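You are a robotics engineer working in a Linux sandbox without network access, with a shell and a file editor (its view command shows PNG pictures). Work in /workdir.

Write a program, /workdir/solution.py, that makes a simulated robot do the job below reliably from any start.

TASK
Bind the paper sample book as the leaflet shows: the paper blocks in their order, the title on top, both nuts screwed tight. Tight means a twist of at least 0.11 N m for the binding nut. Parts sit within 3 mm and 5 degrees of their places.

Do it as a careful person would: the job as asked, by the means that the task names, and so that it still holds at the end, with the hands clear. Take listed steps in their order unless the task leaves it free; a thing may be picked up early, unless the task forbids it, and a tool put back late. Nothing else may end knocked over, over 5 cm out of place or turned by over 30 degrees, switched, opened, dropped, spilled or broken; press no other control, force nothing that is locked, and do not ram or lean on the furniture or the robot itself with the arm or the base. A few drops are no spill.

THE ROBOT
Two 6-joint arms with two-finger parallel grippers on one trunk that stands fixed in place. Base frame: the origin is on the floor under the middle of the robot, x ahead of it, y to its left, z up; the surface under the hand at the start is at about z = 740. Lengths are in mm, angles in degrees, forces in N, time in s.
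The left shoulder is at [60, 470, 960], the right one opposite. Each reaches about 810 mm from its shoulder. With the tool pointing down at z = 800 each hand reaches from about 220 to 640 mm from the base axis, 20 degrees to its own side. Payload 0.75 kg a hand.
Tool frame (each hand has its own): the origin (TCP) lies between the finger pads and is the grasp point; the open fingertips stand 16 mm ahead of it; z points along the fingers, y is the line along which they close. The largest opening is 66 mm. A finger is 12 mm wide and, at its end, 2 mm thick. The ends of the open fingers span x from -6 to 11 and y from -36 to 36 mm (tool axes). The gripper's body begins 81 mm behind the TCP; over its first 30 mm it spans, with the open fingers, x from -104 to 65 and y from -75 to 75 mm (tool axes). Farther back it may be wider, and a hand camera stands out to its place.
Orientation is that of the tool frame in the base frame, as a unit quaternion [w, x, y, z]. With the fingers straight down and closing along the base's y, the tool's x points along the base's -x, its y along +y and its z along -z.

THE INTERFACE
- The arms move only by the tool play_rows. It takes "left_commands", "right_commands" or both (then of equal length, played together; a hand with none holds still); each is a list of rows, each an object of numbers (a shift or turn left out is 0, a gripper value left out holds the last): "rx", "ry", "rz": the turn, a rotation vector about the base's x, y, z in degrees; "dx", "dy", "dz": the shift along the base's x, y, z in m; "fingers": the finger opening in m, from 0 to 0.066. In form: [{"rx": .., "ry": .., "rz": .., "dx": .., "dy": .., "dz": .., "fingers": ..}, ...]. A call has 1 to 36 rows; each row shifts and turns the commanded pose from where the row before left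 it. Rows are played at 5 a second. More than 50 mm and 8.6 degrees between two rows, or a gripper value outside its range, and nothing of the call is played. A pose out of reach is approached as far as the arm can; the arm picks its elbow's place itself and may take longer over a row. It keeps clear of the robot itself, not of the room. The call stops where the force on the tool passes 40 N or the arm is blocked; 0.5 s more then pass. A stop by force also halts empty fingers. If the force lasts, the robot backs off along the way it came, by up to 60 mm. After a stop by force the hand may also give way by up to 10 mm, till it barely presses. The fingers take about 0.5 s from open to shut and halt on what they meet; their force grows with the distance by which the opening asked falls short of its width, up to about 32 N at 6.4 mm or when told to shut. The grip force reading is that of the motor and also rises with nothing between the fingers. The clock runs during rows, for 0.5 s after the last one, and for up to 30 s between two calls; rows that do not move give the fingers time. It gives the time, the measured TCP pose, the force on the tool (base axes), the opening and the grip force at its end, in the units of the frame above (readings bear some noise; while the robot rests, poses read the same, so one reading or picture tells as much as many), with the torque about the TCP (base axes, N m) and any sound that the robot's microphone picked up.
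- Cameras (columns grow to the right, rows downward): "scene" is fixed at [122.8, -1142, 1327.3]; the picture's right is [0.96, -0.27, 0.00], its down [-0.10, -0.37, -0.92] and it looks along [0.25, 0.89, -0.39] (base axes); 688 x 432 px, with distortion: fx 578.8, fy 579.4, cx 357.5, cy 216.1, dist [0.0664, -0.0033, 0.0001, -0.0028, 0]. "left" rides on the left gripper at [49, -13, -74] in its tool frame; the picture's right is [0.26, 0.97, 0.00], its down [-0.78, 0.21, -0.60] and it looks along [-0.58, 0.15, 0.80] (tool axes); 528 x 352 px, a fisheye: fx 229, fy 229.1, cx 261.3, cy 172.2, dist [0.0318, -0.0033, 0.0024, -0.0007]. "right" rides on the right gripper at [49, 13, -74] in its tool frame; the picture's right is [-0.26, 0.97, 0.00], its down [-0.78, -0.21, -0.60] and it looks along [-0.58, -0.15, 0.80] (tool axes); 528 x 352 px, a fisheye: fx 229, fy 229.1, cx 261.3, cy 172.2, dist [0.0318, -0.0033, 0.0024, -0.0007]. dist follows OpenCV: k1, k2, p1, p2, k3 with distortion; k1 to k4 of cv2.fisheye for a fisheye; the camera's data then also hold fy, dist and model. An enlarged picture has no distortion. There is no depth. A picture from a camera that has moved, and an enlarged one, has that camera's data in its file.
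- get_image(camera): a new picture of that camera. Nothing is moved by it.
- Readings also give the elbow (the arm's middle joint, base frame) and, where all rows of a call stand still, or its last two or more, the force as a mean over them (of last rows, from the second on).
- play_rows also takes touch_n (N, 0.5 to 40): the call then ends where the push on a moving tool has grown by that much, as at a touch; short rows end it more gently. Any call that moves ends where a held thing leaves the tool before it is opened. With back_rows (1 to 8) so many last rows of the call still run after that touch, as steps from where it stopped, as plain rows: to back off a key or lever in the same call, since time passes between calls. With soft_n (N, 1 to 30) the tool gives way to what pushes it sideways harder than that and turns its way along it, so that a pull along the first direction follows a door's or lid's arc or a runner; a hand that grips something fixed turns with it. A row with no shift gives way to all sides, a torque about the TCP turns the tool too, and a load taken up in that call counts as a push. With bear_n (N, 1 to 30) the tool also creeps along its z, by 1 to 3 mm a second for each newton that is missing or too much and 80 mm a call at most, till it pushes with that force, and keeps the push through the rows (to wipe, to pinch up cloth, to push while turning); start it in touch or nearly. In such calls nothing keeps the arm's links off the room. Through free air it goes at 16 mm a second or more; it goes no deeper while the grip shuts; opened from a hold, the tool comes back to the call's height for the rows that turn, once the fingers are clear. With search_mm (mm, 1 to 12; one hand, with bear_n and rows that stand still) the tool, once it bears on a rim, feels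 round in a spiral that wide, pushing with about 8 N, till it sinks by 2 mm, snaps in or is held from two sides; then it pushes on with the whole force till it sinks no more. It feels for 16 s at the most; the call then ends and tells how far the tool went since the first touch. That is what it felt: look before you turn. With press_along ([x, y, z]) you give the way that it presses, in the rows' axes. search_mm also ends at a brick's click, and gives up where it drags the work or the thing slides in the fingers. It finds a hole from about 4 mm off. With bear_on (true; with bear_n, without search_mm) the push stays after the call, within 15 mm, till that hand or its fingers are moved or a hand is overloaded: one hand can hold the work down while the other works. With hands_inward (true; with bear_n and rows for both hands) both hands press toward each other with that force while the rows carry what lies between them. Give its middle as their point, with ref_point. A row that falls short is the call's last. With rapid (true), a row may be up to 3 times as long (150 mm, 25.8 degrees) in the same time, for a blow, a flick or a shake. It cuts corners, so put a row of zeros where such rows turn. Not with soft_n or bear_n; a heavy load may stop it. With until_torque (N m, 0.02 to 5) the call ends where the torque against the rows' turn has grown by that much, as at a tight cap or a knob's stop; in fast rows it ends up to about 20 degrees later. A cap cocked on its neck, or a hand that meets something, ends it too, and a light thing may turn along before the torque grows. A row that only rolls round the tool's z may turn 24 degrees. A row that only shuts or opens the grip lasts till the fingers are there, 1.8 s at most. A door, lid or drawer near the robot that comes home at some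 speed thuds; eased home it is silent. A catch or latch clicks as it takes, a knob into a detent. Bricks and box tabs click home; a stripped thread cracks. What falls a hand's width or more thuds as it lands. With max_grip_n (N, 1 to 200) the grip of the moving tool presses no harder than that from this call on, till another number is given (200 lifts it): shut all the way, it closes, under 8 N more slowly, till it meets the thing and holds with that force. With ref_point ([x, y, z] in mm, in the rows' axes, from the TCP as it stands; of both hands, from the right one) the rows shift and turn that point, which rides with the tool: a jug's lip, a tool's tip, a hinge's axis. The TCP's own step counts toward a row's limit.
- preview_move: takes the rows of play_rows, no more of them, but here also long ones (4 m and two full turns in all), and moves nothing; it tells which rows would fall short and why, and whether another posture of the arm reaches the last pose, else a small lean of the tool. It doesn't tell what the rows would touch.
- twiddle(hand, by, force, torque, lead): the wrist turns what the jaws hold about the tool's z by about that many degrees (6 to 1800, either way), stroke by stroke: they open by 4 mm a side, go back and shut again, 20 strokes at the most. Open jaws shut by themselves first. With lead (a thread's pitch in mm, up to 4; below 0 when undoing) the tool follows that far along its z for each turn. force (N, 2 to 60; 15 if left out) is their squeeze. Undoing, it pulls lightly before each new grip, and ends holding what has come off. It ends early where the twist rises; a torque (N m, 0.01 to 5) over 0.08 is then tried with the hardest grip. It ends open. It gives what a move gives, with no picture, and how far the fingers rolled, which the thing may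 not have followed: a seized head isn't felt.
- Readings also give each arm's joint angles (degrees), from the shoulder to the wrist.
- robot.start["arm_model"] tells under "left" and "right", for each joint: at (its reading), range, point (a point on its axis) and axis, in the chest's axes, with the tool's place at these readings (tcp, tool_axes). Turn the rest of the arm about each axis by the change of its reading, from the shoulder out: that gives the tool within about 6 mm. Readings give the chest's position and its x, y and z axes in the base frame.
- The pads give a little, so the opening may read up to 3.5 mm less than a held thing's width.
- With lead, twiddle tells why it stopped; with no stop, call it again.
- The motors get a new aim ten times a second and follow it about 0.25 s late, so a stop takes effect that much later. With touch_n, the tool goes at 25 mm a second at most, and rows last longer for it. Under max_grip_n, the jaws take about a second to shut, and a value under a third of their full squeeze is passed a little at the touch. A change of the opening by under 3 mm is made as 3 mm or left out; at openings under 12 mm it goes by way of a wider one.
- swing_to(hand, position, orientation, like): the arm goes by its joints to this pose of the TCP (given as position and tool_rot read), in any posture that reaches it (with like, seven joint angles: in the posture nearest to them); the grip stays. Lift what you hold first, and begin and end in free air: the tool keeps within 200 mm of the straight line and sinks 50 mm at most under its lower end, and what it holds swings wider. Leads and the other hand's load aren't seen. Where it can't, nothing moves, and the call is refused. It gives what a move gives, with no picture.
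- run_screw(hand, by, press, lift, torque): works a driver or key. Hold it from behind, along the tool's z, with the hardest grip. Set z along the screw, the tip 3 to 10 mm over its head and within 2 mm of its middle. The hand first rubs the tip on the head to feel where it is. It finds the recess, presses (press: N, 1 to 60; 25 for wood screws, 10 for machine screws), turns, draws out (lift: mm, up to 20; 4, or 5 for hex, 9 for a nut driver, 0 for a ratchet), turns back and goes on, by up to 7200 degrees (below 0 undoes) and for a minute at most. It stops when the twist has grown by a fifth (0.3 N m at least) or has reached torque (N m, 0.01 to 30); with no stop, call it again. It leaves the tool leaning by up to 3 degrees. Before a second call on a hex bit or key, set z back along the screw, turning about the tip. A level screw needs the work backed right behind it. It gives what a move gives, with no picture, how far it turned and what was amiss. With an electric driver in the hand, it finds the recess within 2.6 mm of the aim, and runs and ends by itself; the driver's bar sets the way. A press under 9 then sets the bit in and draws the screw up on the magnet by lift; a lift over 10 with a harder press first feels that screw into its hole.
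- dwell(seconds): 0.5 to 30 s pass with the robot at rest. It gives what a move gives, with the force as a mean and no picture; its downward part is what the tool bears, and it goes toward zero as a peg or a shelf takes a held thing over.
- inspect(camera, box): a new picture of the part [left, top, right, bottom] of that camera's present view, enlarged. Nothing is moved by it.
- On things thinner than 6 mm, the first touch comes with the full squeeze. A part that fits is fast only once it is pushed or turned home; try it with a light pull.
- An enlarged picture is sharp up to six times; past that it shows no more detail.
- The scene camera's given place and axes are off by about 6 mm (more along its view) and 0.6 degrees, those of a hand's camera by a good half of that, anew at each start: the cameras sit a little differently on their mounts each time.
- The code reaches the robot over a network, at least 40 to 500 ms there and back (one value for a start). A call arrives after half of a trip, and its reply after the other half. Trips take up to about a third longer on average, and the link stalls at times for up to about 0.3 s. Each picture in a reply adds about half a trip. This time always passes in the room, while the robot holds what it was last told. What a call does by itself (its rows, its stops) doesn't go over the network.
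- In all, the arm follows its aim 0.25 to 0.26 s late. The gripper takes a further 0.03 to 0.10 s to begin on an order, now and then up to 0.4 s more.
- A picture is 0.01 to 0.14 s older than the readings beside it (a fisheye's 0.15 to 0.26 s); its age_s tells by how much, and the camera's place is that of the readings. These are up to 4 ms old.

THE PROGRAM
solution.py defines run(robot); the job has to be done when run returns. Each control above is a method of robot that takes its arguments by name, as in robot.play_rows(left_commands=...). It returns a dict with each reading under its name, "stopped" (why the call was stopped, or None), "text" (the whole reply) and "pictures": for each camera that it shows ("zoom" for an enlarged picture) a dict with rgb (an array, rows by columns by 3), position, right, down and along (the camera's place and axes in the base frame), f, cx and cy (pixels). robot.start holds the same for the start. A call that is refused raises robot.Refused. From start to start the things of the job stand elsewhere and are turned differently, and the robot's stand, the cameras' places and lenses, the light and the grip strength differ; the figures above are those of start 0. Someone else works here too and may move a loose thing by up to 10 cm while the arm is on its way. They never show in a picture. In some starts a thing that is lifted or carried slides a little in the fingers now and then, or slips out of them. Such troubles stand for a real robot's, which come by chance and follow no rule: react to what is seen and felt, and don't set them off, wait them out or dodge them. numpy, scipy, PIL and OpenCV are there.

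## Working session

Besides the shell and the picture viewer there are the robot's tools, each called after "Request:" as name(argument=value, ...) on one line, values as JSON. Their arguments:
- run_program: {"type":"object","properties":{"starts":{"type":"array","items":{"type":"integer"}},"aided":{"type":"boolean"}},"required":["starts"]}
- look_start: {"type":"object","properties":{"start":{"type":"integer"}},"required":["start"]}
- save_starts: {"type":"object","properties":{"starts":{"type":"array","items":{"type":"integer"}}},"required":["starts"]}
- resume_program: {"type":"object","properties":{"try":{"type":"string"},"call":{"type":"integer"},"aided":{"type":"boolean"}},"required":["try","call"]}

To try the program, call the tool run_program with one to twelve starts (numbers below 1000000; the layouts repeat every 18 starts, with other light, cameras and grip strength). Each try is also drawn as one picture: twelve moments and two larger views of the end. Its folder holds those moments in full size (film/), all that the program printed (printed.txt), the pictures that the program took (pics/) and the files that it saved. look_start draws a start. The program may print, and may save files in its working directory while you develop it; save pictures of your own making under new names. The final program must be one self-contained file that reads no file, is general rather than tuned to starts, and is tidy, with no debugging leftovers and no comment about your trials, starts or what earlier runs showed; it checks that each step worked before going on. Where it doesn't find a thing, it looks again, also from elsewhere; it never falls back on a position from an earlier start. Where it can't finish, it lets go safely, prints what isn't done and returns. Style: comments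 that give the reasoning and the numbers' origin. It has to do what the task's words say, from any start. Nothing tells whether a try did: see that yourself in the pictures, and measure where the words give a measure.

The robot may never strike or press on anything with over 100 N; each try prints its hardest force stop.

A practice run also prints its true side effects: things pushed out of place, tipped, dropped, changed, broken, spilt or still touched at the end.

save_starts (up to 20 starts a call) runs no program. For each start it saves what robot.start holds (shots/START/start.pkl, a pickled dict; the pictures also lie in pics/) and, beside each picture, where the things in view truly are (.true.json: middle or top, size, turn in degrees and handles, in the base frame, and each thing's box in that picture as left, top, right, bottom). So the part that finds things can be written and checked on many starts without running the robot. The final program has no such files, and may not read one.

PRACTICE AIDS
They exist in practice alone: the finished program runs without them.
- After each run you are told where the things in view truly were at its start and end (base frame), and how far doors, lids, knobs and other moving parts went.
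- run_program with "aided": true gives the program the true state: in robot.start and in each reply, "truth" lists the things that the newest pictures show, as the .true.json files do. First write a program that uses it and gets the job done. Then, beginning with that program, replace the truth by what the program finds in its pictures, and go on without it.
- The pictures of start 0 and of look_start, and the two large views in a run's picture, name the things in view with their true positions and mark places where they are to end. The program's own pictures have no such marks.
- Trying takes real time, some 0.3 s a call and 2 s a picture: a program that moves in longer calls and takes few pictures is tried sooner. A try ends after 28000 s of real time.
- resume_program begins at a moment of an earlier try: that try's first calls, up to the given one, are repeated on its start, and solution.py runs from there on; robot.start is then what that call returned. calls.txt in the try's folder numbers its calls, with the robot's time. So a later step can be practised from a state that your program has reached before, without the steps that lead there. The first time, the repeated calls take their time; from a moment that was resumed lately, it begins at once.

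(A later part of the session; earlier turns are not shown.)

```bash
cd /workdir && cat src/a_geom.py src/b_view.py src/c_arm.py
```

```text
from contextlib import suppress
from functools import cached_property, partial
from itertools import product

import cv2
import numpy as np
from scipy import ndimage
from scipy.optimize import least_squares
from scipy.spatial import ConvexHull
from scipy.spatial.transform import Rotation


class Trouble(Exception):
    """A step that cannot be done; its text says which."""


class Slipped(Trouble):
    """The thing in the hand has left it."""


# ---------------------------------------------------------------- poses
# A pose is a 4x4 matrix. Lengths are in mm and angles in degrees throughout.

def pose(axes=np.eye(3), origin=(0, 0, 0)):
    T = np.eye(4)
    T[:3, :3], T[:3, 3] = axes, origin
    return T


def shift(x=0., y=0., z=0.):
    return pose(origin=(x, y, z))


def turn(x=0., y=0., z=0.):
    return pose(cv2.Rodrigues(np.radians([x, y, z]))[0])


def inv(T):
    return pose(T[:3, :3].T, -T[:3, :3].T @ T[:3, 3])


def carry(T, points):
    return np.asarray(points, float) @ T[:3, :3].T + T[:3, 3]


def from_vector(v):
    return pose(turn(*v[3:])[:3, :3], v[:3])


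def to_vector(T):
    return np.r_[T[:3, 3], Rotation.from_matrix(T[:3, :3]).as_rotvec(degrees=True)]


def difference(goal, T):
    """Shift and turn, in the base axes, that take T to the goal."""
    return to_vector(pose(goal[:3, :3] @ T[:3, :3].T, goal[:3, 3] - T[:3, 3]))


def lying(x, y, z, yaw):
    return shift(x, y, z) @ turn(z=yaw)


def yaw_of(T):
    return np.degrees(np.arctan2(T[1, 0], T[0, 0]))


def tilt_of(T):
    return np.degrees(np.arccos(min(1., abs(T[2, 2]))))


def wrap(angle):
    return (angle + 180) % 360 - 180


DOWN = turn(x=180)      # fingers straight down, the tool's x along the x of the frame before it


# ---------------------------------------------------------------- pictures

# Colours as log(red / green) and log(blue / green), which shading leaves alone: means over many
# pictures, good to 0.03 once the camera's cast is taken off. Brass comes out as yellow.
COLOURS = {'purple': (.38, .31), 'blue': (-.28, .28), 'green': (-.43, -.45), 'white': (.04, -.04),
           'pink': (.52, .13), 'yellow': (.13, -.92), 'wood': (.22, -.35), 'table': (-.07, -.19),
           'shaded table': (-.11, -.07), 'room': (-.14, .13)}
COLOUR = {name: index + 1 for index, name in enumerate(COLOURS)}        # 0 stands for unseen


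class View:
    """A picture from a hand camera, with that camera's pose as well as it is known."""

    def __init__(self, picture, camera, mount, opening, cast=0.):
        self.rgb = picture['rgb']
        self.size = np.array(self.rgb.shape[1::-1])
        self.focal = np.array([picture['f'], picture.get('fy', picture['f'])])
        self.centre = np.array([picture['cx'], picture['cy']])
        self.fisheye = picture['dist'] if picture.get('model') == 'fisheye' else None
        self.camera, self.cast = camera, cast
        rgb = self.rgb.astype(np.float32)
        # The lens blurs in linear light, so edges are placed in that; they are picked out in
        # logarithms with most of the brightness taken off, where shadows hardly show.
        self.light = (rgb / 255) ** 2.2
        log = np.log(rgb + 8)
        self.tone = log - .8 * log.mean(2, keepdims=True)
        self.clear = np.zeros(self.rgb.shape[:2], np.uint8)
        self.clear[3:-3, 3:-3] = 1
        if self.fisheye is not None:        # its picture is a disc, of about 1.15 f
            rows, columns = np.indices(self.clear.shape)
            self.clear[np.hypot(columns - self.centre[0], rows - self.centre[1]) > 1.1 * self.focal[0]] = 0
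        for side in (-1, 1):
            self.hide(camera @ inv(mount), FINGER_HULL * (1, side, 1) + (0, side * opening / 2, 0))

    @property
    def eye(self):
        return self.camera[:3, 3]

    def hide(self, T, corners):
        """Leaves out what lies behind the convex body with these corners."""
        between = np.linspace(0, 1, 9)[:, None, None, None]
        points = carry(T, corners[:, None] * between + corners * (1 - between)).reshape(-1, 3)
        pixels = self.pixels(points[carry(inv(self.camera), points)[:, 2] > 5])
        cv2.fillConvexPoly(self.clear, cv2.convexHull(pixels.round().astype(np.int32)), 0)

    def pixels(self, points):
        p = carry(inv(self.camera), points)
        if self.fisheye is None:
            return p[..., :2] / np.maximum(p[..., 2:], 1) * self.focal + self.centre
        radius = np.hypot(p[..., 0], p[..., 1]) + 1e-9
        angle = np.arctan2(radius, p[..., 2])
        bent = np.minimum(angle, 1.5)
        bent = bent * (1 + sum(k * bent ** (2 * i + 2) for i, k in enumerate(self.fisheye)))
        return p[..., :2] * (bent / radius)[..., None] * self.focal + self.centre

    def sample(self, image, pixels, how=cv2.INTER_LINEAR):
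        pixels = np.clip(pixels, -9, 9999).astype(np.float32)
        return cv2.remap(image, pixels[..., 0], pixels[..., 1], how)

    def shows(self, points):
        return self.sample(self.clear, self.pixels(points)[None])[0] > 0

    @cached_property
    def ratios(self):
        smooth = cv2.GaussianBlur(self.tone, (0, 0), 1)
        return smooth[..., [0, 2]] - smooth[..., 1:2]

    @cached_property
    def colours(self):
        nearest = ((self.ratios[:, :, None] - np.float32(list(COLOURS.values())) - self.cast) ** 2).sum(3).argmin(2)
        return (nearest + 1).astype(np.uint8) * self.clear

    def measure_cast(self):
        """How far the camera and the light tint the picture, told by the boards: no cast makes wood
        look like anything else here, but one can make purple look pink."""
        wood = self.colours == COLOUR['wood']
        return np.median(self.ratios[wood], 0) - np.float32(COLOURS['wood']) if wood.mean() > .005 else self.cast

    def plan(self, z):
        """Where the plane at height z shows, for a grid of millimetres (columns x, rows y), and the
        base x and y of the grid's first point."""
        span = int(min(380, 1.5 * (self.eye[2] - z)))
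        corner = self.eye[:2].round() - span
        x, y = np.meshgrid(corner[0] + np.arange(2 * span), corner[1] + np.arange(2 * span))
        return self.pixels(np.dstack([x, y, np.full_like(x, z)])), corner


# An outline is an array with a row for each point on an edge: the point, the edge's direction, and
# how far above it a second edge runs that may show instead (the top of a side seen at a slant).

def line(a, b, count, rise=0):
    a, b = np.array(a, float), np.array(b, float)
    along = (np.arange(count)[:, None] + .5) / count
    return np.hstack([a + along * (b - a), np.tile([*(b - a) / np.linalg.norm(b - a), rise], (count, 1))])


def circle(centre, radius, count):
    angle = np.arange(count) * 2 * np.pi / count
    cos, sin, zero = np.cos(angle), np.sin(angle), np.zeros(count)
    return np.c_[centre + radius * np.c_[cos, sin, zero], -sin, cos, zero, zero]


def project(view, T, outline):
    """Where the outline's points show, and the directions along and across it there."""
    pixels = view.pixels(carry(T, outline[:, :3]))
    along = view.pixels(carry(T, outline[:, :3] + .1 * outline[:, 3:6])) - pixels
    along /= np.linalg.norm(along, axis=1, keepdims=True) + 1e-12
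    return pixels, along, along[:, ::-1] * (-1, 1)


def find_edges(view, T, outline, reach):
    """For each point of the outline, the edge within about `reach` pixels across it: its place,
    the direction across, and how many pixels off it is (infinite if there is none)."""
    pixels, along, across = project(view, T, outline)
    steps = np.arange(-reach - 3, reach + 3.1, .5)
    path = pixels[:, None] + steps[:, None] * across[:, None]
    fine = reach <= 3
    profile = np.mean([view.sample(view.light if fine else view.tone, path + side * along[:, None])
                       for side in (-1.5, 0, 1.5)], 0)
    slope = 2 * np.linalg.norm(ndimage.gaussian_filter1d(profile, 1.5, axis=1, order=1), axis=2)
    if fine:
        slope /= 4 * profile.mean((1, 2))[:, None] + .01       # as a contrast, like the other
    peak = np.zeros_like(slope, bool)
    peak[:, 3:-3] = (slope[:, 3:-3] >= slope[:, 2:-4]) & (slope[:, 3:-3] > slope[:, 4:-2])
    best = np.clip(np.argmax(slope * peak * np.exp(-.5 * (steps / reach) ** 2), 1), 1, len(steps) - 2)
    rows = np.arange(len(best))
    before, at, after = (slope[rows, best + k] for k in (-1, 0, 1))
    offset = steps[best] + .25 * (before - after) / np.minimum(before - 2 * at + after, -1e-9)
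    found = peak[rows, best] & (at > .02) & view.shows(carry(T, outline[:, :3]))      # grain alone gives about 0.01
    return pixels + offset[:, None] * across, across, np.where(found, abs(offset), np.inf)


class Fit:
    """The pose at which an outline best matches the edges in some views.

    `outline(eye)` gives it as seen from that place in its own frame. `spread` tells how far the
    pose may be from the guess, along and about the guess's own axes; `slack` how many mm the
    outline may lie off in the picture. `share` is the part of its visible points that met an edge.
    """

    def __init__(self, view, guess, outline, spread, slack):
        scale = view.focal[0] / np.linalg.norm(carry(guess, outline(carry(inv(guess), view.eye))[:, :3].mean(0)) - view.eye)
        reaches = np.geomspace(max(4., slack * scale), 3.5, 4).tolist() + [3, 2]
        state, prior = np.zeros(6), 1 / np.array(spread, float) ** 2
        for reach in reaches:
            T = guess @ from_vector(state)
            edges = outline(carry(inv(T), view.eye))
            places, across, off = find_edges(view, T, edges, reach)
            if reach <= 3 and edges[:, 6].any():
                upper = edges.copy()
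                upper[:, 2] += edges[:, 6]
                other = find_edges(view, T, upper, reach)
                nearer = other[2] < off
                for ours, theirs in zip((edges, places, across, off), (upper, *other)):
                    ours[nearer] = theirs[nearer]
            found = np.isfinite(off)
            points, places, across = edges[found, :3], places[found], across[found]

            def misses(s):
                return ((view.pixels(carry(guess @ from_vector(s), points)) - places) * across).sum(1)
            for step in range(4):
                miss = misses(state)
                slopes = np.array([misses(state + .01 * e) - miss for e in np.eye(6)]).T / .01
                # Neighbouring points err alike, so each counts as if it were good to reach / 2.
                weight = (2 / reach) ** 2 / (1 + (5 * miss / reach) ** 2) ** min(step + 1, 2)
                normal = slopes.T @ (slopes * weight[:, None]) + np.diag(prior)
                state = state - np.linalg.solve(normal, slopes.T @ (weight * miss) + prior * state)
        self.pose, self.covariance, self.view = guess @ from_vector(state), np.linalg.inv(normal), view
        self.outline, self.scale = edges, scale
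        self.visible = view.shows(carry(self.pose, edges[:, :3]))
        near = max(1.2, .55 * scale)        # edges are bevelled
        self.matched = find_edges(view, self.pose, edges, 3.5)[2] < near      # by colour, past a shadow
        self.matched[found] |= abs(misses(state)) < near
        self.share = self.matched.sum() / max(1, self.visible.sum())

    @cached_property
    def clarity(self):
        """From 0 to 1: how much the two sides of the outline differ. Unlike the share, it is not
        fooled by the grain of a dark close-up."""
        pixels, along, across = project(self.view, self.pose, self.outline)
        step = max(1.5, .5 * self.scale) * across
        around = np.array([a * along + b * across for a, b in product((-1, 0, 1), repeat=2)]) * max(.8, .18 * self.scale)
        one, other = (np.log(self.view.sample(self.view.rgb, pixels + side + around).mean(0) + 12) for side in (-step, step))
        return (np.minimum(np.linalg.norm(one - other, axis=1) / .35, 1) * self.visible).sum() / max(1, self.visible.sum())


# ---------------------------------------------------------------- the arms

JOINTS = [0, 1, 3, 4, 5, 6]     # of the seven listed, the third does not move
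REACH = 600.                    # shoulder to wrist; 606 would be the arm stretched straight
LEAST_REACH = 228.              # at about 205 the hand meets the arm's base
SPARE = (9, 3, 9, 9, 9, 9)      # degrees that a plan keeps from the joints' limits; the far parts need the shoulder's
HAND_LENGTH = 200.              # wrist to TCP
OPEN = 66.
TIP_Z = 16.                     # the fingertips' edge in the tool frame ...
PAD_X = 3.7                     # ... and its middle: it runs from x = -1.3 to 8.7
# One finger with a margin round it, y counted outward from its inner face.
FINGER_HULL = np.array([(-2, -.7, 17), (10, -.7, 17), (-2, 3, 17), (10, 3, 17),
                        (-32, 7.5, -66), (22, 7.5, -66), (-32, 62, -66), (22, 62, -66)], float)
BODY = np.array(list(product((-104, 65), (-75, 75), [-81])))      # the corners where the gripper's body begins


def finger_outline(opening):
    """The tip edge and the straight back edge of both fingers (triangulated from pictures)."""
    y = opening / 2 - .1
    one = np.vstack([line((.7, y, TIP_Z), (5.7, y, TIP_Z), 12), line((-2, y + .2, 14), (-9.22, y + 2.24, -6), 20)])
    return np.vstack([one, one * (1, -1, 1, 1, -1, 1, 1)])


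def given_camera(picture):
    axes = np.array([picture['right'], picture['down'], picture['along']]).T
    return pose(Rotation.from_matrix(axes).as_matrix(), picture['position'])


class Arm:
    """One arm with its camera. Its poses are true ones: the readings with the calibration applied."""

    def __init__(self, robot, side):
        self.robot, self.side, self.sign = robot, side, 1 if side == 'left' else -1
        model, chest = robot.start['arm_model'][side], np.array(robot.start['chest position'])
        self.zero = np.array(model['at'])[JOINTS]
        self.pivots = np.array(model['point'])[JOINTS] + chest
        self.axes = np.array(model['axis'])[JOINTS]
        self.axes /= np.linalg.norm(self.axes, axis=1, keepdims=True)
        self.limits = np.array(model['range'])[JOINTS]
        self.flange = pose(Rotation.from_matrix(np.array(model['tool_axes']).T).as_matrix(), model['tcp'] + chest)
        self.shoulder = self.pivots[1]
        self.offset, self.flex = np.zeros(6), np.zeros(6)      # what the motors' readings leave out
        self.lag_change = np.zeros((2, 6))
        self.command, self.anchored = None, False              # joint angles of the commanded pose
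        self.other = None                                      # the other arm
        self.load, self.held = None, None                      # the thing in the hand, and its pose there
        self.read(robot.start)
        self.lens = robot.start['pictures'][side]
        self.mount, self.mount_covariance = inv(self.tool()) @ given_camera(self.lens), None
        self.cast = View(self.lens, given_camera(self.lens), self.mount, self.opening).measure_cast()

    # -- geometry

    def chain(self, q):
        """The tool's pose for these joint angles, and its shift and turn per degree of each."""
        T, axes, pivots = np.eye(4), [], []
        for axis, pivot, angle in zip(self.axes, self.pivots, q - self.zero):
            axes.append(T[:3, :3] @ axis)
            pivots.append(T[:3, :3] @ pivot + T[:3, 3])
            joint = turn(*axis * angle)
            joint[:3, 3] = pivot - joint[:3, :3] @ pivot
            T = T @ joint
        T = T @ self.flange
        return T, np.vstack([np.radians(np.cross(axes, T[:3, 3] - pivots)).T, np.transpose(axes)])

    def lever(self, q):
        """The lever of the hand's weight about each joint, as a part of its usual length."""
        T, slopes = self.chain(q)
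        sink = np.degrees(slopes[2]) + np.cross(slopes[3:].T, -HAND_LENGTH / 2 * T[:3, 2])[:, 2]
        return -sink / (400, 400, 250, 50, 50, 400)

    def swung(self, angle):
        """How everything that the arm has measured moves if its first joint is off by this angle."""
        return shift(*self.pivots[0]) @ turn(*self.axes[0] * angle) @ shift(*-self.pivots[0])

    def tool(self, q=None):
        q = self.q if q is None else q
        return self.chain(q + self.offset + self.flex * self.lever(q))[0]

    def solve(self, T, q):
        for _ in range(40):
            now, slopes = self.chain(q)
            step = np.linalg.lstsq(slopes, difference(T, now), rcond=None)[0]
            q = q + step * min(1, 15 / (abs(step).max() + 1e-9))
            if abs(step).max() < 1e-3:
                break
        return q

    def stretch(self, T):
        return np.linalg.norm(T[:3, 3] - HAND_LENGTH * T[:3, 2] - self.shoulder)

    def joints_for(self, T, near=None, margin=3):
        """The readings at which the tool is truly at T (elbow up); None if it cannot get there."""
        if not 170 < self.stretch(T) <= REACH + 2:
            return None
        if near is None:
            x, y = T[:2, 3] - self.shoulder[:2]
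            swing = -self.sign * np.degrees(np.arctan2(y, x))
            near = np.array([swing, 20, 85, 0, 75, wrap(swing + self.sign * (yaw_of(T) - 180))])
        q = self.solve(T, near)
        q = q - self.offset - self.flex * self.lever(q)
        q[5] = wrap(q[5])
        return q if ((q > self.limits[:, 0] + margin) & (q < self.limits[:, 1] - margin)).all() else None

    def can_reach(self, *poses):
        """Whether it gets to these poses with something to spare, for the joints and for its own base."""
        return all(self.stretch(T) > LEAST_REACH and self.joints_for(T, margin=SPARE) is not None for T in poses)

    # -- readings

    def read(self, reply):
        self.reply = reply
        self.opening = reply[self.side + '_grip_width']
        # The angles come rounded to 0.1 degrees, a millimetre at the tool; the pose refines them.
        q = np.array(reply[self.side + '_joint angles'])[JOINTS]
        w, x, y, z = reply[self.side + '_tool_rot']
        T, slopes = self.chain(q)
        miss = difference(pose(Rotation.from_quat([x, y, z, w]).as_matrix(), reply[self.side + '_position']), T)
        weight = np.array([.5, .5, .5, 1, 1, 1])
        self.q = q + np.linalg.lstsq(np.vstack([slopes * weight[:, None], np.eye(6)]),
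                                     np.r_[miss * weight, np.zeros(6)], rcond=None)[0]
        return reply

    def preview(self):
        """A stand-in for the picture that the camera would take now, to tell where things would show."""
        return View(self.lens, self.tool() @ self.mount, self.mount, self.opening, self.cast)

    def look(self, points=None, margin=12, at_load=False):
        """A new picture: the whole view, or an enlargement round these points."""
        if points is None:
            picture = self.robot.get_image(camera=self.side)['pictures'][self.side]
        else:
            whole = self.preview()
            pixels = np.clip(whole.pixels(points), 0, whole.size)
            low, high = np.maximum(pixels.min(0) - margin, 0), np.minimum(pixels.max(0) + margin, whole.size)
            picture = self.robot.inspect(camera=self.side, box=[int(v) for v in (*low, *high)])['pictures']['zoom']
        view = View(picture, self.tool() @ self.mount, self.mount, self.opening, self.cast)
        view.q, view.picture = self.q, picture
        if self.load and not at_load:
            view.hide(self.tool() @ self.held, self.load.corners() * 1.04)
        return view

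    def calibrate_mount(self):
        """Finds where the camera truly sits (some 3 mm off its given place each way) from the open fingers."""
        outline = finger_outline(self.opening)
        view = self.look(carry(self.tool(), outline[:, :3]), 36)
        view.clear[:] = 1
        for start in sorted(product(range(-12, 13, 4), repeat=3), key=np.linalg.norm):
            fit = Fit(view, self.tool() @ shift(*start), lambda eye: outline, (9, 9, 9, .3, .3, .3), 3)
            if fit.matched.mean() > .93:
                self.mount, self.mount_covariance = inv(fit.pose) @ view.camera, fit.covariance
                return

    def calibrate(self, sightings):
        """Fits the joints' offsets so that the parts lie level, at their heights, and at the same
        place in every view. Each sighting is a part and its Fit."""
        def weight(covariance, shift_error, turn_error):
            floor = np.diag(np.repeat([shift_error, turn_error], 3) ** 2)
            return np.linalg.cholesky(np.linalg.inv(covariance + floor)).T
        weights = [weight(fit.covariance, .4, .2) for part, fit in sightings]      # the joints' play
        parts, mount = {part: fit.pose for part, fit in sightings}, self.mount
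        prior = np.diag(1 / np.r_[.01, [2.5] * 5, [.5] * 6, [1] * 6, [50, 50, 1, 10] * len(parts)])
        prior[12:18, 12:18] = weight(self.mount_covariance, .1, .01)

        def misses(values):
            self.offset, self.flex, self.mount = values[:6], values[6:12], inv(from_vector(values[12:18])) @ mount
            for (part, T), (x, y, z, yaw) in zip(parts.items(), values[18:].reshape(-1, 4)):
                part.pose = lying(T[0, 3] + x, T[1, 3] + y, part.floor + z, yaw_of(T) + yaw)
            return np.concatenate([prior @ values] + [
                w @ to_vector(inv(part.pose) @ self.tool(fit.view.q) @ self.mount @ inv(fit.view.camera) @ fit.pose)
                for (part, fit), w in zip(sightings, weights)])
        values = np.zeros(len(prior))
        for scale in (10, 2):       # a part that someone moved between two views must not count
            values = least_squares(misses, values, loss='cauchy', f_scale=scale, max_nfev=15).x
        misses(values)

    # -- moving

    def lag(self):
        """How far each joint stays off its command after moving up (first row) or down (second).
        Friction and sag, measured on moves both ways; the shoulder's grows with the arm's stretch."""
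        sag = 1.5 * self.lever(self.q)[1]
        return np.array([[-.13, .3, 0, -.2, -.22, -.2], [.1, sag, .95, .2, .2, .17]]) + self.lag_change

    def anchor(self):
        """Sets the command outright. It is not known at first, nor after a call that was cut short."""
        command = self.q - self.lag().mean(0)
        T = self.chain(command)[0]
        x, y, z, w = Rotation.from_matrix(T[:3, :3]).as_quat()
        self.read(self.robot.swing_to(hand=self.side, position=T[:3, 3].tolist(), orientation=[w, x, y, z],
                                      like=self.reply[self.side + '_joint angles']))
        self.command, self.anchored = command, True

    def play(self, commands, opening=None):
        """Plays commands given as joint angles, after setting the fingers if an opening is given.
        Returns why the call was cut short, or None."""
        path = [self.command]
        for q in commands:      # a row may take 50 mm and 8.6 degrees, or 24 if it only rolls
            step, change = difference(self.chain(q)[0], self.chain(path[-1])[0]), q - path[-1]
            size = max(np.linalg.norm(step[:3]) / 40, np.linalg.norm(step[3:]) / 7) if change[:5].any() else abs(change[5]) / 23
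            path += list(np.linspace(path[-1], q, int(size) + 2)[1:])
        poses = [self.chain(q)[0] for q in path]
        steps = [difference(b, a) / (1000, 1000, 1000, 1, 1, 1) for a, b in zip(poses, poses[1:])]
        rows = [] if opening is None else [{'fingers': opening / 1000}]
        rows += [dict(zip(('dx', 'dy', 'dz', 'rx', 'ry', 'rz'), step.tolist())) for step in steps] + [{'dz': 0.}]
        self.command = path[-1]
        for first in range(0, len(rows), 36):
            reply = self.read(self.robot.play_rows(**{self.side + '_commands': rows[first:first + 36]}))
            stopped = reply['stopped'] or ('out of reach' if 'out of reach' in reply['text'] else None)
            if stopped:     # that sets the commands of both arms to where they were then
                for arm in (self, self.other):
                    arm.read(reply)
                    arm.command, arm.anchored = arm.q, False
                break
        self.check_load()
        return stopped

    def check_load(self):
        if self.load and self.opening < self.grasp - min(6, self.grasp / 2):
            thing, self.load = self.load, None
            thing.pose = self.tool() @ self.held
            raise Slipped(f'the {thing.name} has slipped out of the {self.side} hand')

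    def move(self, goal, stride=30.):
        """Goes straight to the goal, some `stride` mm a row, each joint commanded ahead by its lag."""
        end = self.joints_for(goal)
        if end is None:
            raise Trouble(f'the {self.side} arm cannot reach {goal[:3, 3].round()}')
        begin, here = self.q, self.tool()[:3, 3]
        travel = end - begin
        roll = abs(travel[5] - travel[0]) + abs(travel[3:5]).max() / 2 + abs(travel[[1, 2, 4]].sum())
        count = int(np.ceil(1.3 * max(np.linalg.norm(goal[:3, 3] - here) / stride, roll / 5, .5)))
        shares = np.linspace(0, 1, count + 1)
        shares -= .3 * np.sin(2 * np.pi * shares) / (2 * np.pi)       # eases in and out
        path = [begin]
        for share in shares[1:-1]:
            q = begin + share * travel
            between = self.joints_for(pose(self.tool(q)[:3, :3], here + share * (goal[:3, 3] - here)), q)
            path.append(q if between is None else between)
        path.append(end)
        up, down = self.lag()
        ways = np.clip(np.diff(path, axis=0) / np.diff(shares)[:, None] / .15, -1, 1)
        stopped = self.play([q - (up + down) / 2 - way * (up - down) / 2 for q, way in zip(path[1:], ways)])
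        if not stopped:     # friction differs from robot to robot, and sag from pose to pose
            moved = np.array([travel > .5, travel < -.5]) & (abs(self.q - end) < 1.5)
            self.lag_change = .9 * self.lag_change + .5 * moved * (self.q - end)
        return stopped

    def relax(self):
        """Commands each joint to the middle of its play, where it neither moves nor pushes."""
        self.play([self.q - self.lag().mean(0)])

    def roll(self, angle, opening=None):
        """Turns the last joint alone to this angle, as fast as a row may."""
        return self.play([np.r_[self.command[:5], angle]], opening)

    def fingers(self, opening):
        self.play([], opening)

    def close_on(self, thing, width):
        """Shuts the fingers; tells whether they hold something of that width (the pads give a little)."""
        self.fingers(0)
        if width - 3.6 < self.opening < width + 2:
            self.load, self.held, self.grasp = thing, inv(self.tool()) @ thing.pose, self.opening
        return self.load is not None

    def let_go(self, opening=OPEN):
        self.load = None
        self.fingers(opening)

    def lower(self, gate, held, tolerance, depth):
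        """Lowers the frame `held`, which rides with the tool, through the gate and straight on by
        `depth`, or till it meets something. Returns how far below the gate it has got.

        Every move shakes the joints by some tenths of a degree, but one that is commanded to the
        middle of its play mostly stays put. So the wrist alone takes aim, and once that is within
        the tolerance the shoulder alone goes down.
        """
        up, down = self.lag()
        command = self.q - (up + down) / 2
        command[1] = self.q[1] - up[1] - .3 * (down[1] - up[1])
        bias = -(up + down)[3:] / 2
        sways = [(0, 3.5), (0, -3.5), (3.5, 0), (-3.5, 0)] * 2
        self.trace = []
        for _ in range(70):
            tool, slopes = self.tool(), self.chain(self.q + self.offset)[1]
            now = tool @ held
            slopes[:3] += np.radians(np.cross(slopes[3:].T, now[:3, 3] - tool[:3, 3])).T
            slopes, height = slopes[np.ix_([0, 1, 2, 5], [1, 3, 4, 5])], now[2, 3] - gate[2, 3]
            push = (command[1] - self.q[1] + up[1]) * -slopes[2, 0]               # in mm, of about 1.2 N each
            # A hole may catch on the shoulder below a post's thread; swaying under a light push frees it.
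            caught = push > 3 and 8 < -height < depth - 3 and len(sways) > 0
            miss = difference(gate @ shift(*sways.pop(0)) if caught else gate, now)[[0, 1, 2, 5]]
            if caught:
                stride, miss[2] = 5 - push, 0
            elif height < -4:
                stride = np.clip(depth + height + .7, 1.5, 4)
                miss[2] = -stride
            else:
                stride = min(max(2.5, height - 6), max(1.5, depth + height + .7))
                miss[2] = -height if height > 0 else -stride / 2       # the height at which the aim counts
            step = np.linalg.solve(slopes, miss)
            aside = np.linalg.norm((slopes[:, 1:] @ step[1:]) * (1, 1, 0, .7))     # a degree is 0.7 mm at the holes
            self.trace.append((height, aside, push, caught))
            blocked = push > (8 if height < -4 else 5) and not caught
            if height < -depth or blocked or (abs(height) < .7 and aside > 2.5 * tolerance):
                break
            bias += .25 * np.clip(step[1:], -.4, .4) * (height > 0)
            slack = .15 if height > -4 else .22         # the wrist's own friction
            command[3:] = self.q[3:] + step[1:] + bias + np.clip(.6 * step[1:], -slack, slack)
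            if aside < tolerance or not .7 < height < 8:
                command[1] += stride / -slopes[2, 0]
            if self.play([command.copy()]):
                break
        return -height
```

```bash
cd /workdir && cat src/d_parts.py src/e_bench.py
```

```text
# ---------------------------------------------------------------- the parts
# A flat part's frame: origin in the middle of its underside, x along it, y toward its holes.
# Sizes are as measured in enlarged pictures.

TABLE, BOARD = 740., 748.
RISER = 756.            # the flat parts start on ribs of the boards, this high
HOLES = np.array([(40., 18.), (-40., 18.)])     # the right arm's and the left arm's
HOLE_RADIUS, POST_RADIUS, POST_TOP = 3.4, 2.9, 56.2
QUADRANTS = np.array([(1, 1), (-1, 1), (-1, -1), (1, -1)])
LABEL = np.array([(45, 3), (-45, 3), (-45, -23), (45, -23)])    # the corners of the title's label


class Part:
    """A cover or a block of paper, and where it was last seen."""

    least_share = .85       # a true match gives over 0.9, one the wrong way round 0.73

    def __init__(self, name, colour, length, width, thickness, floor=RISER):
        self.name, self.colour, self.floor = name, colour, floor
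        self.half, self.thickness, self.top = np.array([length, width]) / 2, thickness, thickness
        self.titled = name == 'front cover'     # its white label tells it from the back cover
        self.pose, self.seen_by = None, None
        self.on_book = False                    # if so, it may lie on any colour

    def corners(self):
        return np.array([(x * self.half[0], y * self.half[1], z) for x, y, z in product((-1, 1), (-1, 1), (0, self.top))])

    def border(self, eye):
        """Where its colour ends: at the lower edge of a side that faces the eye, else at the upper."""
        edges = []
        for axis, sign in product((0, 1), (-1, 1)):
            rise = self.thickness if eye[axis] * sign > self.half[axis] else 0
            a, b = np.r_[self.half - 2, self.top - rise], np.r_[2 - self.half, self.top - rise]
            a[axis] = b[axis] = sign * self.half[axis]
            edges.append(line(a, b, 36 if axis else 18, rise))
        return np.vstack(edges)

    def outline(self, eye):
        return np.vstack([self.border(eye)] + [circle((*hole, self.top), HOLE_RADIUS, 20) for hole in HOLES])

    def matches(self, blob):
        """Whether a patch of its colour may be this part, or some of it."""
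        if self.colour == 'white' and blob.contrast < 1.15:     # the table, too, is grey in some lights
            return False
        if self.colour == 'purple' and (blob.white > .1) != self.titled:
            return False
        return blob.area > (4000 if blob.whole else 900) and blob.length < 190 and blob.width < 125

    def mask(self, view):
        return view.colours == COLOUR[self.colour]

    def spot(self, view):
        """The patches that may be this part, the likeliest first."""
        pixels, corner = view.plan(self.floor + self.top)
        mask, colours, brightness = (view.sample(image, pixels, cv2.INTER_NEAREST) for image in
                                     (self.mask(view).astype(np.uint8), view.colours, view.rgb[..., 1]))
        mask = cv2.morphologyEx(mask, cv2.MORPH_OPEN, np.ones((4, 4)))
        blobs = [Blob(contour, colours, brightness, corner)
                 for contour in cv2.findContours(mask, cv2.RETR_EXTERNAL, cv2.CHAIN_APPROX_SIMPLE)[0]
                 if cv2.contourArea(contour) > 60]
        blobs = [blob for blob in blobs if self.matches(blob) and
                 (self.on_book or blob.grounded > (.2 if self.was_near(blob.centre, 100) else .55))]
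        return sorted(blobs, key=lambda blob: -blob.area * (self.on_book + blob.grounded))

    def was_near(self, place, distance):
        return self.pose is not None and np.linalg.norm(self.pose[:2, 3] - place) < distance

    def guesses(self, view, blob, level):
        """The poses that it may have if the patch is this part."""
        top = np.r_[blob.centre, self.floor + self.top]
        places = [top]
        if blob.whole:      # the patch's length tells its distance, should it not lie where it did
            places.append(view.eye + (top - view.eye) * 2 * self.half[0] / blob.length)
        excess = carry(turn(z=blob.yaw), (blob.length / 2 - self.half[0], 0, 0))
        places += [top + excess, top - excess]      # a shadow may have changed either end of the patch
        guesses = [lying(x, y, z - self.top, blob.yaw) for x, y, z in places]
        if level > 8:
            guesses += [guess @ turn(x=roll) for roll in (-16, 16) for guess in guesses] + self.leaning(view, blob)
        return guesses

    def leaning(self, view, blob):
        """The poses at which its corners would show where the patch has them, as it may lie after a fall."""
        sights = (blob.corners - view.eye[:2]) * (1, -1) / (view.eye[2] - self.floor - self.top)
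        turns, places = cv2.solvePnPGeneric(np.c_[QUADRANTS * self.half, np.zeros(4)], sights, np.eye(3), None,
                                            flags=cv2.SOLVEPNP_IPPE)[1:3]
        poses = [shift(*view.eye) @ DOWN @ pose(cv2.Rodrigues(r)[0], t.ravel()) @ shift(z=-self.top / 2) for r, t in zip(turns, places)]
        return [T for T in poses if T[2, 2] > .4 and TABLE - 25 < T[2, 3] < TABLE + POST_TOP + 25]

    def match(self, view, guesses, level):
        """The best Fit from these guesses, or None. `level`: how many degrees it may lean, or seem to."""
        good = []
        for guess in guesses:
            fit = max((Fit(view, guess @ turn(z=flip), self.outline, (8, 8, 8, level, level, 5), 5) for flip in (0, 180)),
                      key=lambda fit: fit.matched.sum())
            if fit.share > self.least_share and fit.visible.mean() > .6:
                good.append(fit)
                if fit.share > self.least_share + .1:
                    break
        return max(good, key=lambda fit: fit.share, default=None)

    def measure(self, view, blob, level=None):
        return self.match(view, self.guesses(view, blob, level), level)


def flank_points(eye, centre, radius):
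    """Where the lines of sight graze an upright cylinder."""
    away = np.array(eye[:2]) - centre
    bearing, spread = np.arctan2(away[1], away[0]), np.arccos(min(1, radius / np.linalg.norm(away)))
    return [centre + radius * np.array([np.cos(a), np.sin(a)]) for a in (bearing - spread, bearing + spread)]


def post_outline(eye, hole, foot):
    """A post from height `foot` up: its flanks as far as the chamfer, and the flat disc at its tip."""
    flanks = [line((*p, foot + 2), (*p, POST_TOP - 2), 14) for p in flank_points(eye, hole, POST_RADIUS)]
    return np.vstack(flanks + [circle((*hole, POST_TOP), 2, 16)])


class Book(Part):
    """The back cover with its posts, known by the topmost of the layers threaded on them."""

    least_share = .72       # the layers have play on the posts, so not all of the outline can match at once

    def __init__(self):
        super().__init__('book', 'purple', 127, 60, 3, TABLE)
        self.layers = 0
        self.nuts = [False, False]      # whether each post has its nut on

    def add(self, part):
        self.layers += 1
        self.top += part.thickness
        self.colour, self.titled, self.half, self.thickness = part.colour, part.titled, part.half, part.thickness

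    def corners(self):
        return np.vstack([super().corners(), np.c_[HOLES, [POST_TOP] * 2]])

    def tips(self, eye, foot=POST_TOP - 13):
        """The bare posts from that height up."""
        return np.vstack([np.zeros((0, 7))] + [post_outline(eye, hole, max(foot, self.top))
                                               for hole, taken in zip(HOLES, self.nuts) if not taken])

    def outline(self, eye):
        label = [line((*a, self.top), (*b, self.top), 16) for a, b in zip(LABEL, np.roll(LABEL, 1, 0)) if self.titled]
        return np.vstack([self.border(eye), self.tips(eye, 0), *label])


class Nut(Part):
    """A knurled nut, alike at both ends. Its frame: origin in its middle, z along the bore."""

    # Radius and height of its rims, from the mouth of the bore round to the other face.
    RIMS = np.array([(4.1, 5), (9.05, 5), (9.8, 4.2), (9.8, -4.2), (9.05, -5), (4.1, -5)])

    def __init__(self):
        super().__init__('nut', 'yellow', 20, 20, 5, BOARD)

    def corners(self):
        return np.vstack([circle((0, 0, z), 10.5, 8)[:, :3] for z in (-5, 5)])

    @classmethod
    def outline(cls, eye):
        """The face toward the eye, and the silhouette: where a band that shows meets one that doesn't."""
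        rims = cls.RIMS * (1, np.sign(eye[2]))
        rings = [circle((0, 0, z), radius, 36) for radius, z in rims]
        shows = [((eye - ring[:, :3]) * np.c_[ring[:, :2] / a[0] * (a[1] - b[1]), np.full(36, b[0] - a[0])]).sum(1) > 0
                 for ring, a, b in zip(rings, rims, rims[1:])]
        edges = [rings[k][shows[k - 1] != shows[k]] for k in range(1, 5)]
        if abs(eye[2]) > .25 * np.linalg.norm(eye):
            edges[:1] = rings[:2]
        if np.linalg.norm(eye[:2]) > .3 * np.linalg.norm(eye):
            flanks = flank_points(eye, (0, 0), 9.8)
            edges += [line((*p, -4), (*p, 4), 5) for p in flanks]
        return np.vstack(edges)

    def mask(self, view):
        """Brass, and the glare where it mirrors a lamp."""
        glare = (view.rgb[..., :2].min(2) > 240) & (view.clear > 0)
        return ndimage.binary_fill_holes(super().mask(view) | glare)

    def matches(self, blob):
        return 120 < blob.area < 750 and blob.length < 36

    def guesses(self, view, blob, level):
        """It may lie flat and, unless a level is given, lean on a board's edge or stand on its rim."""
        middle = np.r_[blob.centre, self.floor + self.top]
        sight = (view.eye - middle) / (view.eye - middle)[2]
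        # Its side mirrors the ground, so the patch may be just its face, on a post too.
        guesses = [shift(*middle + lift * sight - (0, 0, min(lift, 5))) for lift in (0, 5, 10)]
        if level is None:
            guesses += [lying(*middle, yaw) @ turn(y=tilt)
                        for tilt, yaw in (*product((40,), range(0, 360, 45)), *product((85,), range(0, 180, 20)))]
        return guesses + ([] if self.pose is None else [self.pose])

    def match(self, view, guesses, level):
        """The clearest Fit from these guesses, or None."""
        leans = [2 if tilt_of(guess) < 1 else 15 for guess in guesses]
        fits = [Fit(view, guess, self.outline, (5, 5, 5, lean, lean, .1), 3) for guess, lean in zip(guesses, leans)]
        best = max(fits, key=lambda fit: fit.share + fit.clarity)
        if best.share + best.clarity < 1.68 or best.visible.mean() < .6:     # true matches give over 1.75, false under 1.55
            return None
        if tilt_of(best.pose) < 18:        # nothing here props it up so little
            best.pose = shift(*best.pose[:3, 3])
        elif best.pose[2, 2] < 0:
            best.pose = best.pose @ DOWN
        return best


class Blob:
    """A patch of one colour in a plan: its enclosing rectangle and what lies in and round it."""

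    def __init__(self, contour, plan, brightness, corner):
        centre, sides, angle = cv2.minAreaRect(contour)
        self.centre, self.length, self.width = corner + centre, max(sides), min(sides)
        self.yaw = angle if sides[0] >= sides[1] else angle + 90
        along = (contour[:, 0] - centre) @ turn(z=self.yaw)[:2, :2] / (self.length, self.width)
        self.corners = corner + contour[(along @ QUADRANTS.T).argmax(0), 0]
        x, y, w, h = cv2.boundingRect(contour)
        near, bright = (np.pad(image, 14)[y:y + h + 28, x:x + w + 28] for image in (plan, brightness))
        outside = np.ones_like(near)
        cv2.fillConvexPoly(outside, cv2.convexHull(contour) - (x - 14, y - 14), 0)
        distance = cv2.distanceTransform(outside, cv2.DIST_L2, 3)
        self.area = int((outside == 0).sum())
        self.white = (near[outside == 0] == COLOUR['white']).mean()
        self.whole = (near[distance < 3] == 0).mean() < .01
        around = (distance > 4) & (distance < 14) & (near > 0)
        # Real things lie on wood or table; the leaflet's drawings are surrounded by white.
        ground = [COLOUR[c] for c in ('wood', 'table', 'shaded table')]
        self.grounded = np.isin(near[around], ground).sum() / max(1, around.sum())
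        self.contrast = bright[outside == 0].mean() * around.sum() / max(1, bright[around].sum())


# ---------------------------------------------------------------- finding things

TRAVEL = 835.       # fingertips this high clear the posts, with a part in the hand too
SURVEY = 275.       # a camera this high over a thing keeps the hand clear of the leaflet
STATIONS = [(400, 300), (530, 300), (400, 60), (280, 300), (620, 330), (530, 60), (280, 60), (450, 500)]


class Bench:
    """Both arms and what they know of the table."""

    def __init__(self, robot):
        self.robot = robot
        self.arms = [Arm(robot, side) for side in ('left', 'right')]
        self.arms[0].other, self.arms[1].other = self.arms[::-1]
        self.busy, self.undone = None, []
        self.book = Book()
        # In the order of the leaflet's steps.
        self.layers = [Part(colour + ' block', colour, 124.8, 57.8, 8)
                       for colour in ('blue', 'green', 'yellow', 'pink', 'white')]
        self.layers.append(Part('front cover', 'purple', 127, 60, 3))
        self.surveys = []
        for arm in self.arms:
            self.note(arm, arm.preview())

    def note(self, arm, view):
        view.q = arm.q
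        self.surveys.append((arm, view))
        return view

    def nearest_arm(self, point):
        return min(self.arms, key=lambda arm: np.linalg.norm(arm.shoulder[:2] - point[:2]))

    def park(self, arm):
        self.travel(arm, lying(280, 400 * arm.sign, 950, 180) @ DOWN)

    def go(self, arm, goal, height=TRAVEL):
        """Takes this arm to the goal, once the other one is out of its way."""
        if self.busy not in (None, arm):
            self.park(self.busy)
        self.busy = arm
        return self.travel(arm, goal, height)

    def travel(self, arm, goal, height=TRAVEL):
        """Up, across and down: the fingertips cross at this height at least."""
        here = arm.tool()
        stops = [goal]
        if np.linalg.norm(goal[:2, 3] - here[:2, 3]) > 10 or abs(difference(goal, here)[3:]).max() > 10:
            rises = [height - carry(T, (0, 0, TIP_Z))[2] for T in (here, goal)]
            stops = [self.raised(arm, T, rise) for T, rise in zip((here, goal), rises) if rise > 3] + stops
        for stop in stops:
            stopped = arm.move(stop)
            if stopped:
                return stopped
            if not arm.anchored and carry(stop, (0, 0, TIP_Z))[2] > height - 5:
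                arm.anchor()

    @staticmethod
    def leaned(arm, T, pivot=None, most=45):
        """The pose, leaned toward the shoulder about the pivot as far as it takes to reach it."""
        pivot = T[:3, 3] if pivot is None else pivot
        x, y = (pivot - arm.shoulder)[:2] / np.linalg.norm((pivot - arm.shoulder)[:2])
        for angle in range(0, most + 1, 1):
            goal = shift(*pivot) @ turn(y * angle, -x * angle) @ shift(*-pivot) @ T
            if arm.stretch(goal) < REACH - 3:
                break
        return goal

    def raised(self, arm, T, rise):
        """The pose that much higher: leaned if it is far, and upright if a joint would come to its limit."""
        high = self.leaned(arm, shift(z=rise) @ T)
        return self.leaned(arm, lying(*high[:3, 3], yaw_of(high)) @ DOWN) if arm.joints_for(high) is None else high

    def lift(self, arm, rise, stride=8):
        arm.move(self.raised(arm, arm.tool(), rise), stride)

    def overlook(self, arm, point, distance, yaw=None, slant=.18):
        """The pose from which the camera sees the point from that far, in the part of the picture
        that the fingers leave free: `slant` is the tangent of its angle with the tool's z."""
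        if yaw is None:
            yaw = np.degrees(np.arctan2(*(arm.shoulder - point)[1::-1]))
        aim = arm.mount[:3, 3] + distance * np.array([-slant, 0, 1])
        return self.leaned(arm, lying(*point, yaw) @ DOWN @ shift(*-aim), np.array(point, float))

    def survey(self, arm, x, y):
        goal = self.overlook(arm, np.array([x, y, RISER]), SURVEY)
        if arm.can_reach(goal):
            self.go(arm, goal)
            return self.note(arm, arm.look())

    def search(self, thing, recognise, since=0):
        """Looks over the table till `recognise(view)` gives a result; it also gives the places that
        deserve a closer look. Pictures from number `since` on are tried first."""
        views, leads, followed = [view for arm, view in self.surveys[since:]], [], []
        if thing.pose is not None:
            leads.append(thing.pose[:2, 3])
        stations = [np.array([x, y * arm.sign]) for arm in sorted(self.arms, key=lambda a: a is not self.busy)
                    for x, y in STATIONS]
        while views or leads or stations:
            if views:
                result, places = recognise(views.pop())
                if result is not None:
                    return result
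                leads += [p for p in places if p[0] > 150 and np.linalg.norm(p - self.nearest_arm(p).shoulder[:2]) < 780]
                continue
            place = leads.pop(0) if leads else stations.pop(0)
            if all(np.linalg.norm(place - done) > 30 for done in followed):
                followed.append(place)
                view = self.survey(self.nearest_arm(place), *place)
                views += [view] if view else []
        raise Trouble(f'the {thing.name} is nowhere to be seen')

    def find(self, part, since=0, level=4):
        def recognise(view):
            blobs = part.spot(view)[:2]
            fits = [part.measure(view, blob, level) for blob in blobs]
            fits = [fit for fit in fits if fit and fit.share > part.least_share + .03 and fit.visible.mean() > .8]
            return fits[0].pose if fits else None, [blob.centre for blob in blobs]
        part.pose = self.search(part, recognise, since)

    def sight(self, arm, part, level=None, margin=15):
        """Measures the part in an enlarged picture from where the hand is. None if it isn't there."""
        view = arm.look(carry(part.pose, part.corners() * (*1 + margin / part.half, 1)))
        # Should its colour mislead, its edges still show whether it lies where it did.
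        for guesses in [part.guesses(view, blob, level) for blob in part.spot(view)[:2]] + [[part.pose]]:
            fit = part.match(view, guesses, level)
            if fit:
                part.pose, part.seen_by = fit.pose, arm
                return fit

    def calibrate(self, arm):
        """The readings are degrees off the true angles; the parts near this arm serve as its target."""
        parts = sorted(self.layers, key=lambda part: np.linalg.norm(part.pose[:3, 3] - arm.shoulder))[:3]
        parts.sort(key=lambda part: part.pose[0, 3])
        # Three rolls of the hand, and the same parts from places well apart.
        visits = [(parts[0], 190, 180), (parts[2], 190, 180), (parts[2], 245, -90), (parts[0], 245, -90), (parts[1], 245, 90)]
        sightings = []
        for target, distance, yaw in visits:
            self.go(arm, self.overlook(arm, target.pose[:3, 3], distance, yaw * arm.sign))
            if arm.mount_covariance is None:
                arm.calibrate_mount()
            for part in parts:
                if part is target or arm.preview().shows(carry(part.pose, part.corners() * (.8, .8, 1))).mean() > .7:
                    fit = self.sight(arm, part, 5) or part is target and self.sight(arm, part, 5, 90)
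                    sightings += [(part, fit)] if fit else []
        if len(sightings) < 5 or arm.mount_covariance is None:
            raise Trouble(f'the {arm.side} camera cannot be calibrated')
        arm.calibrate(sightings)

    def hover(self, arm):
        self.go(arm, self.overlook(arm, carry(self.book.pose, (0, 0, 20)), 220))

    def reconcile(self):
        """No arm can tell by itself how far its first joint is off, so their places differ by up to
        30 mm. The true angles are those at which both see the back cover in the same place."""
        book, seen = self.book, {}

        def misses(angles):
            one, other = (arm.swung(angle) @ seen[arm] for arm, angle in zip(self.arms, angles))
            return np.r_[difference(one, other)[[0, 1, 5]] / (2, 2, .8), angles / 2.5]      # each in its usual errors
        for arm in self.arms[::-1] * 3:
            self.hover(arm)
            if self.sight(arm, book, 1, 40):
                seen[arm] = book.pose
            else:
                seen.clear()
                self.find(book, len(self.surveys), 1)
            angles = least_squares(misses, np.zeros(2)).x if len(seen) == 2 else None
            if angles is not None:
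                print('  reconcile', angles, misses(angles))
            if angles is not None and abs(misses(angles)).max() < 3:      # else someone has moved it between the looks
                for each, angle in zip(self.arms, angles):
                    each.offset[0] += angle
                    for part in self.layers + [book]:
                        part.pose = each.swung(angle * (part.seen_by is each)) @ part.pose
                break
        for arm, view in self.surveys:
            view.camera = arm.tool(view.q) @ arm.mount
```

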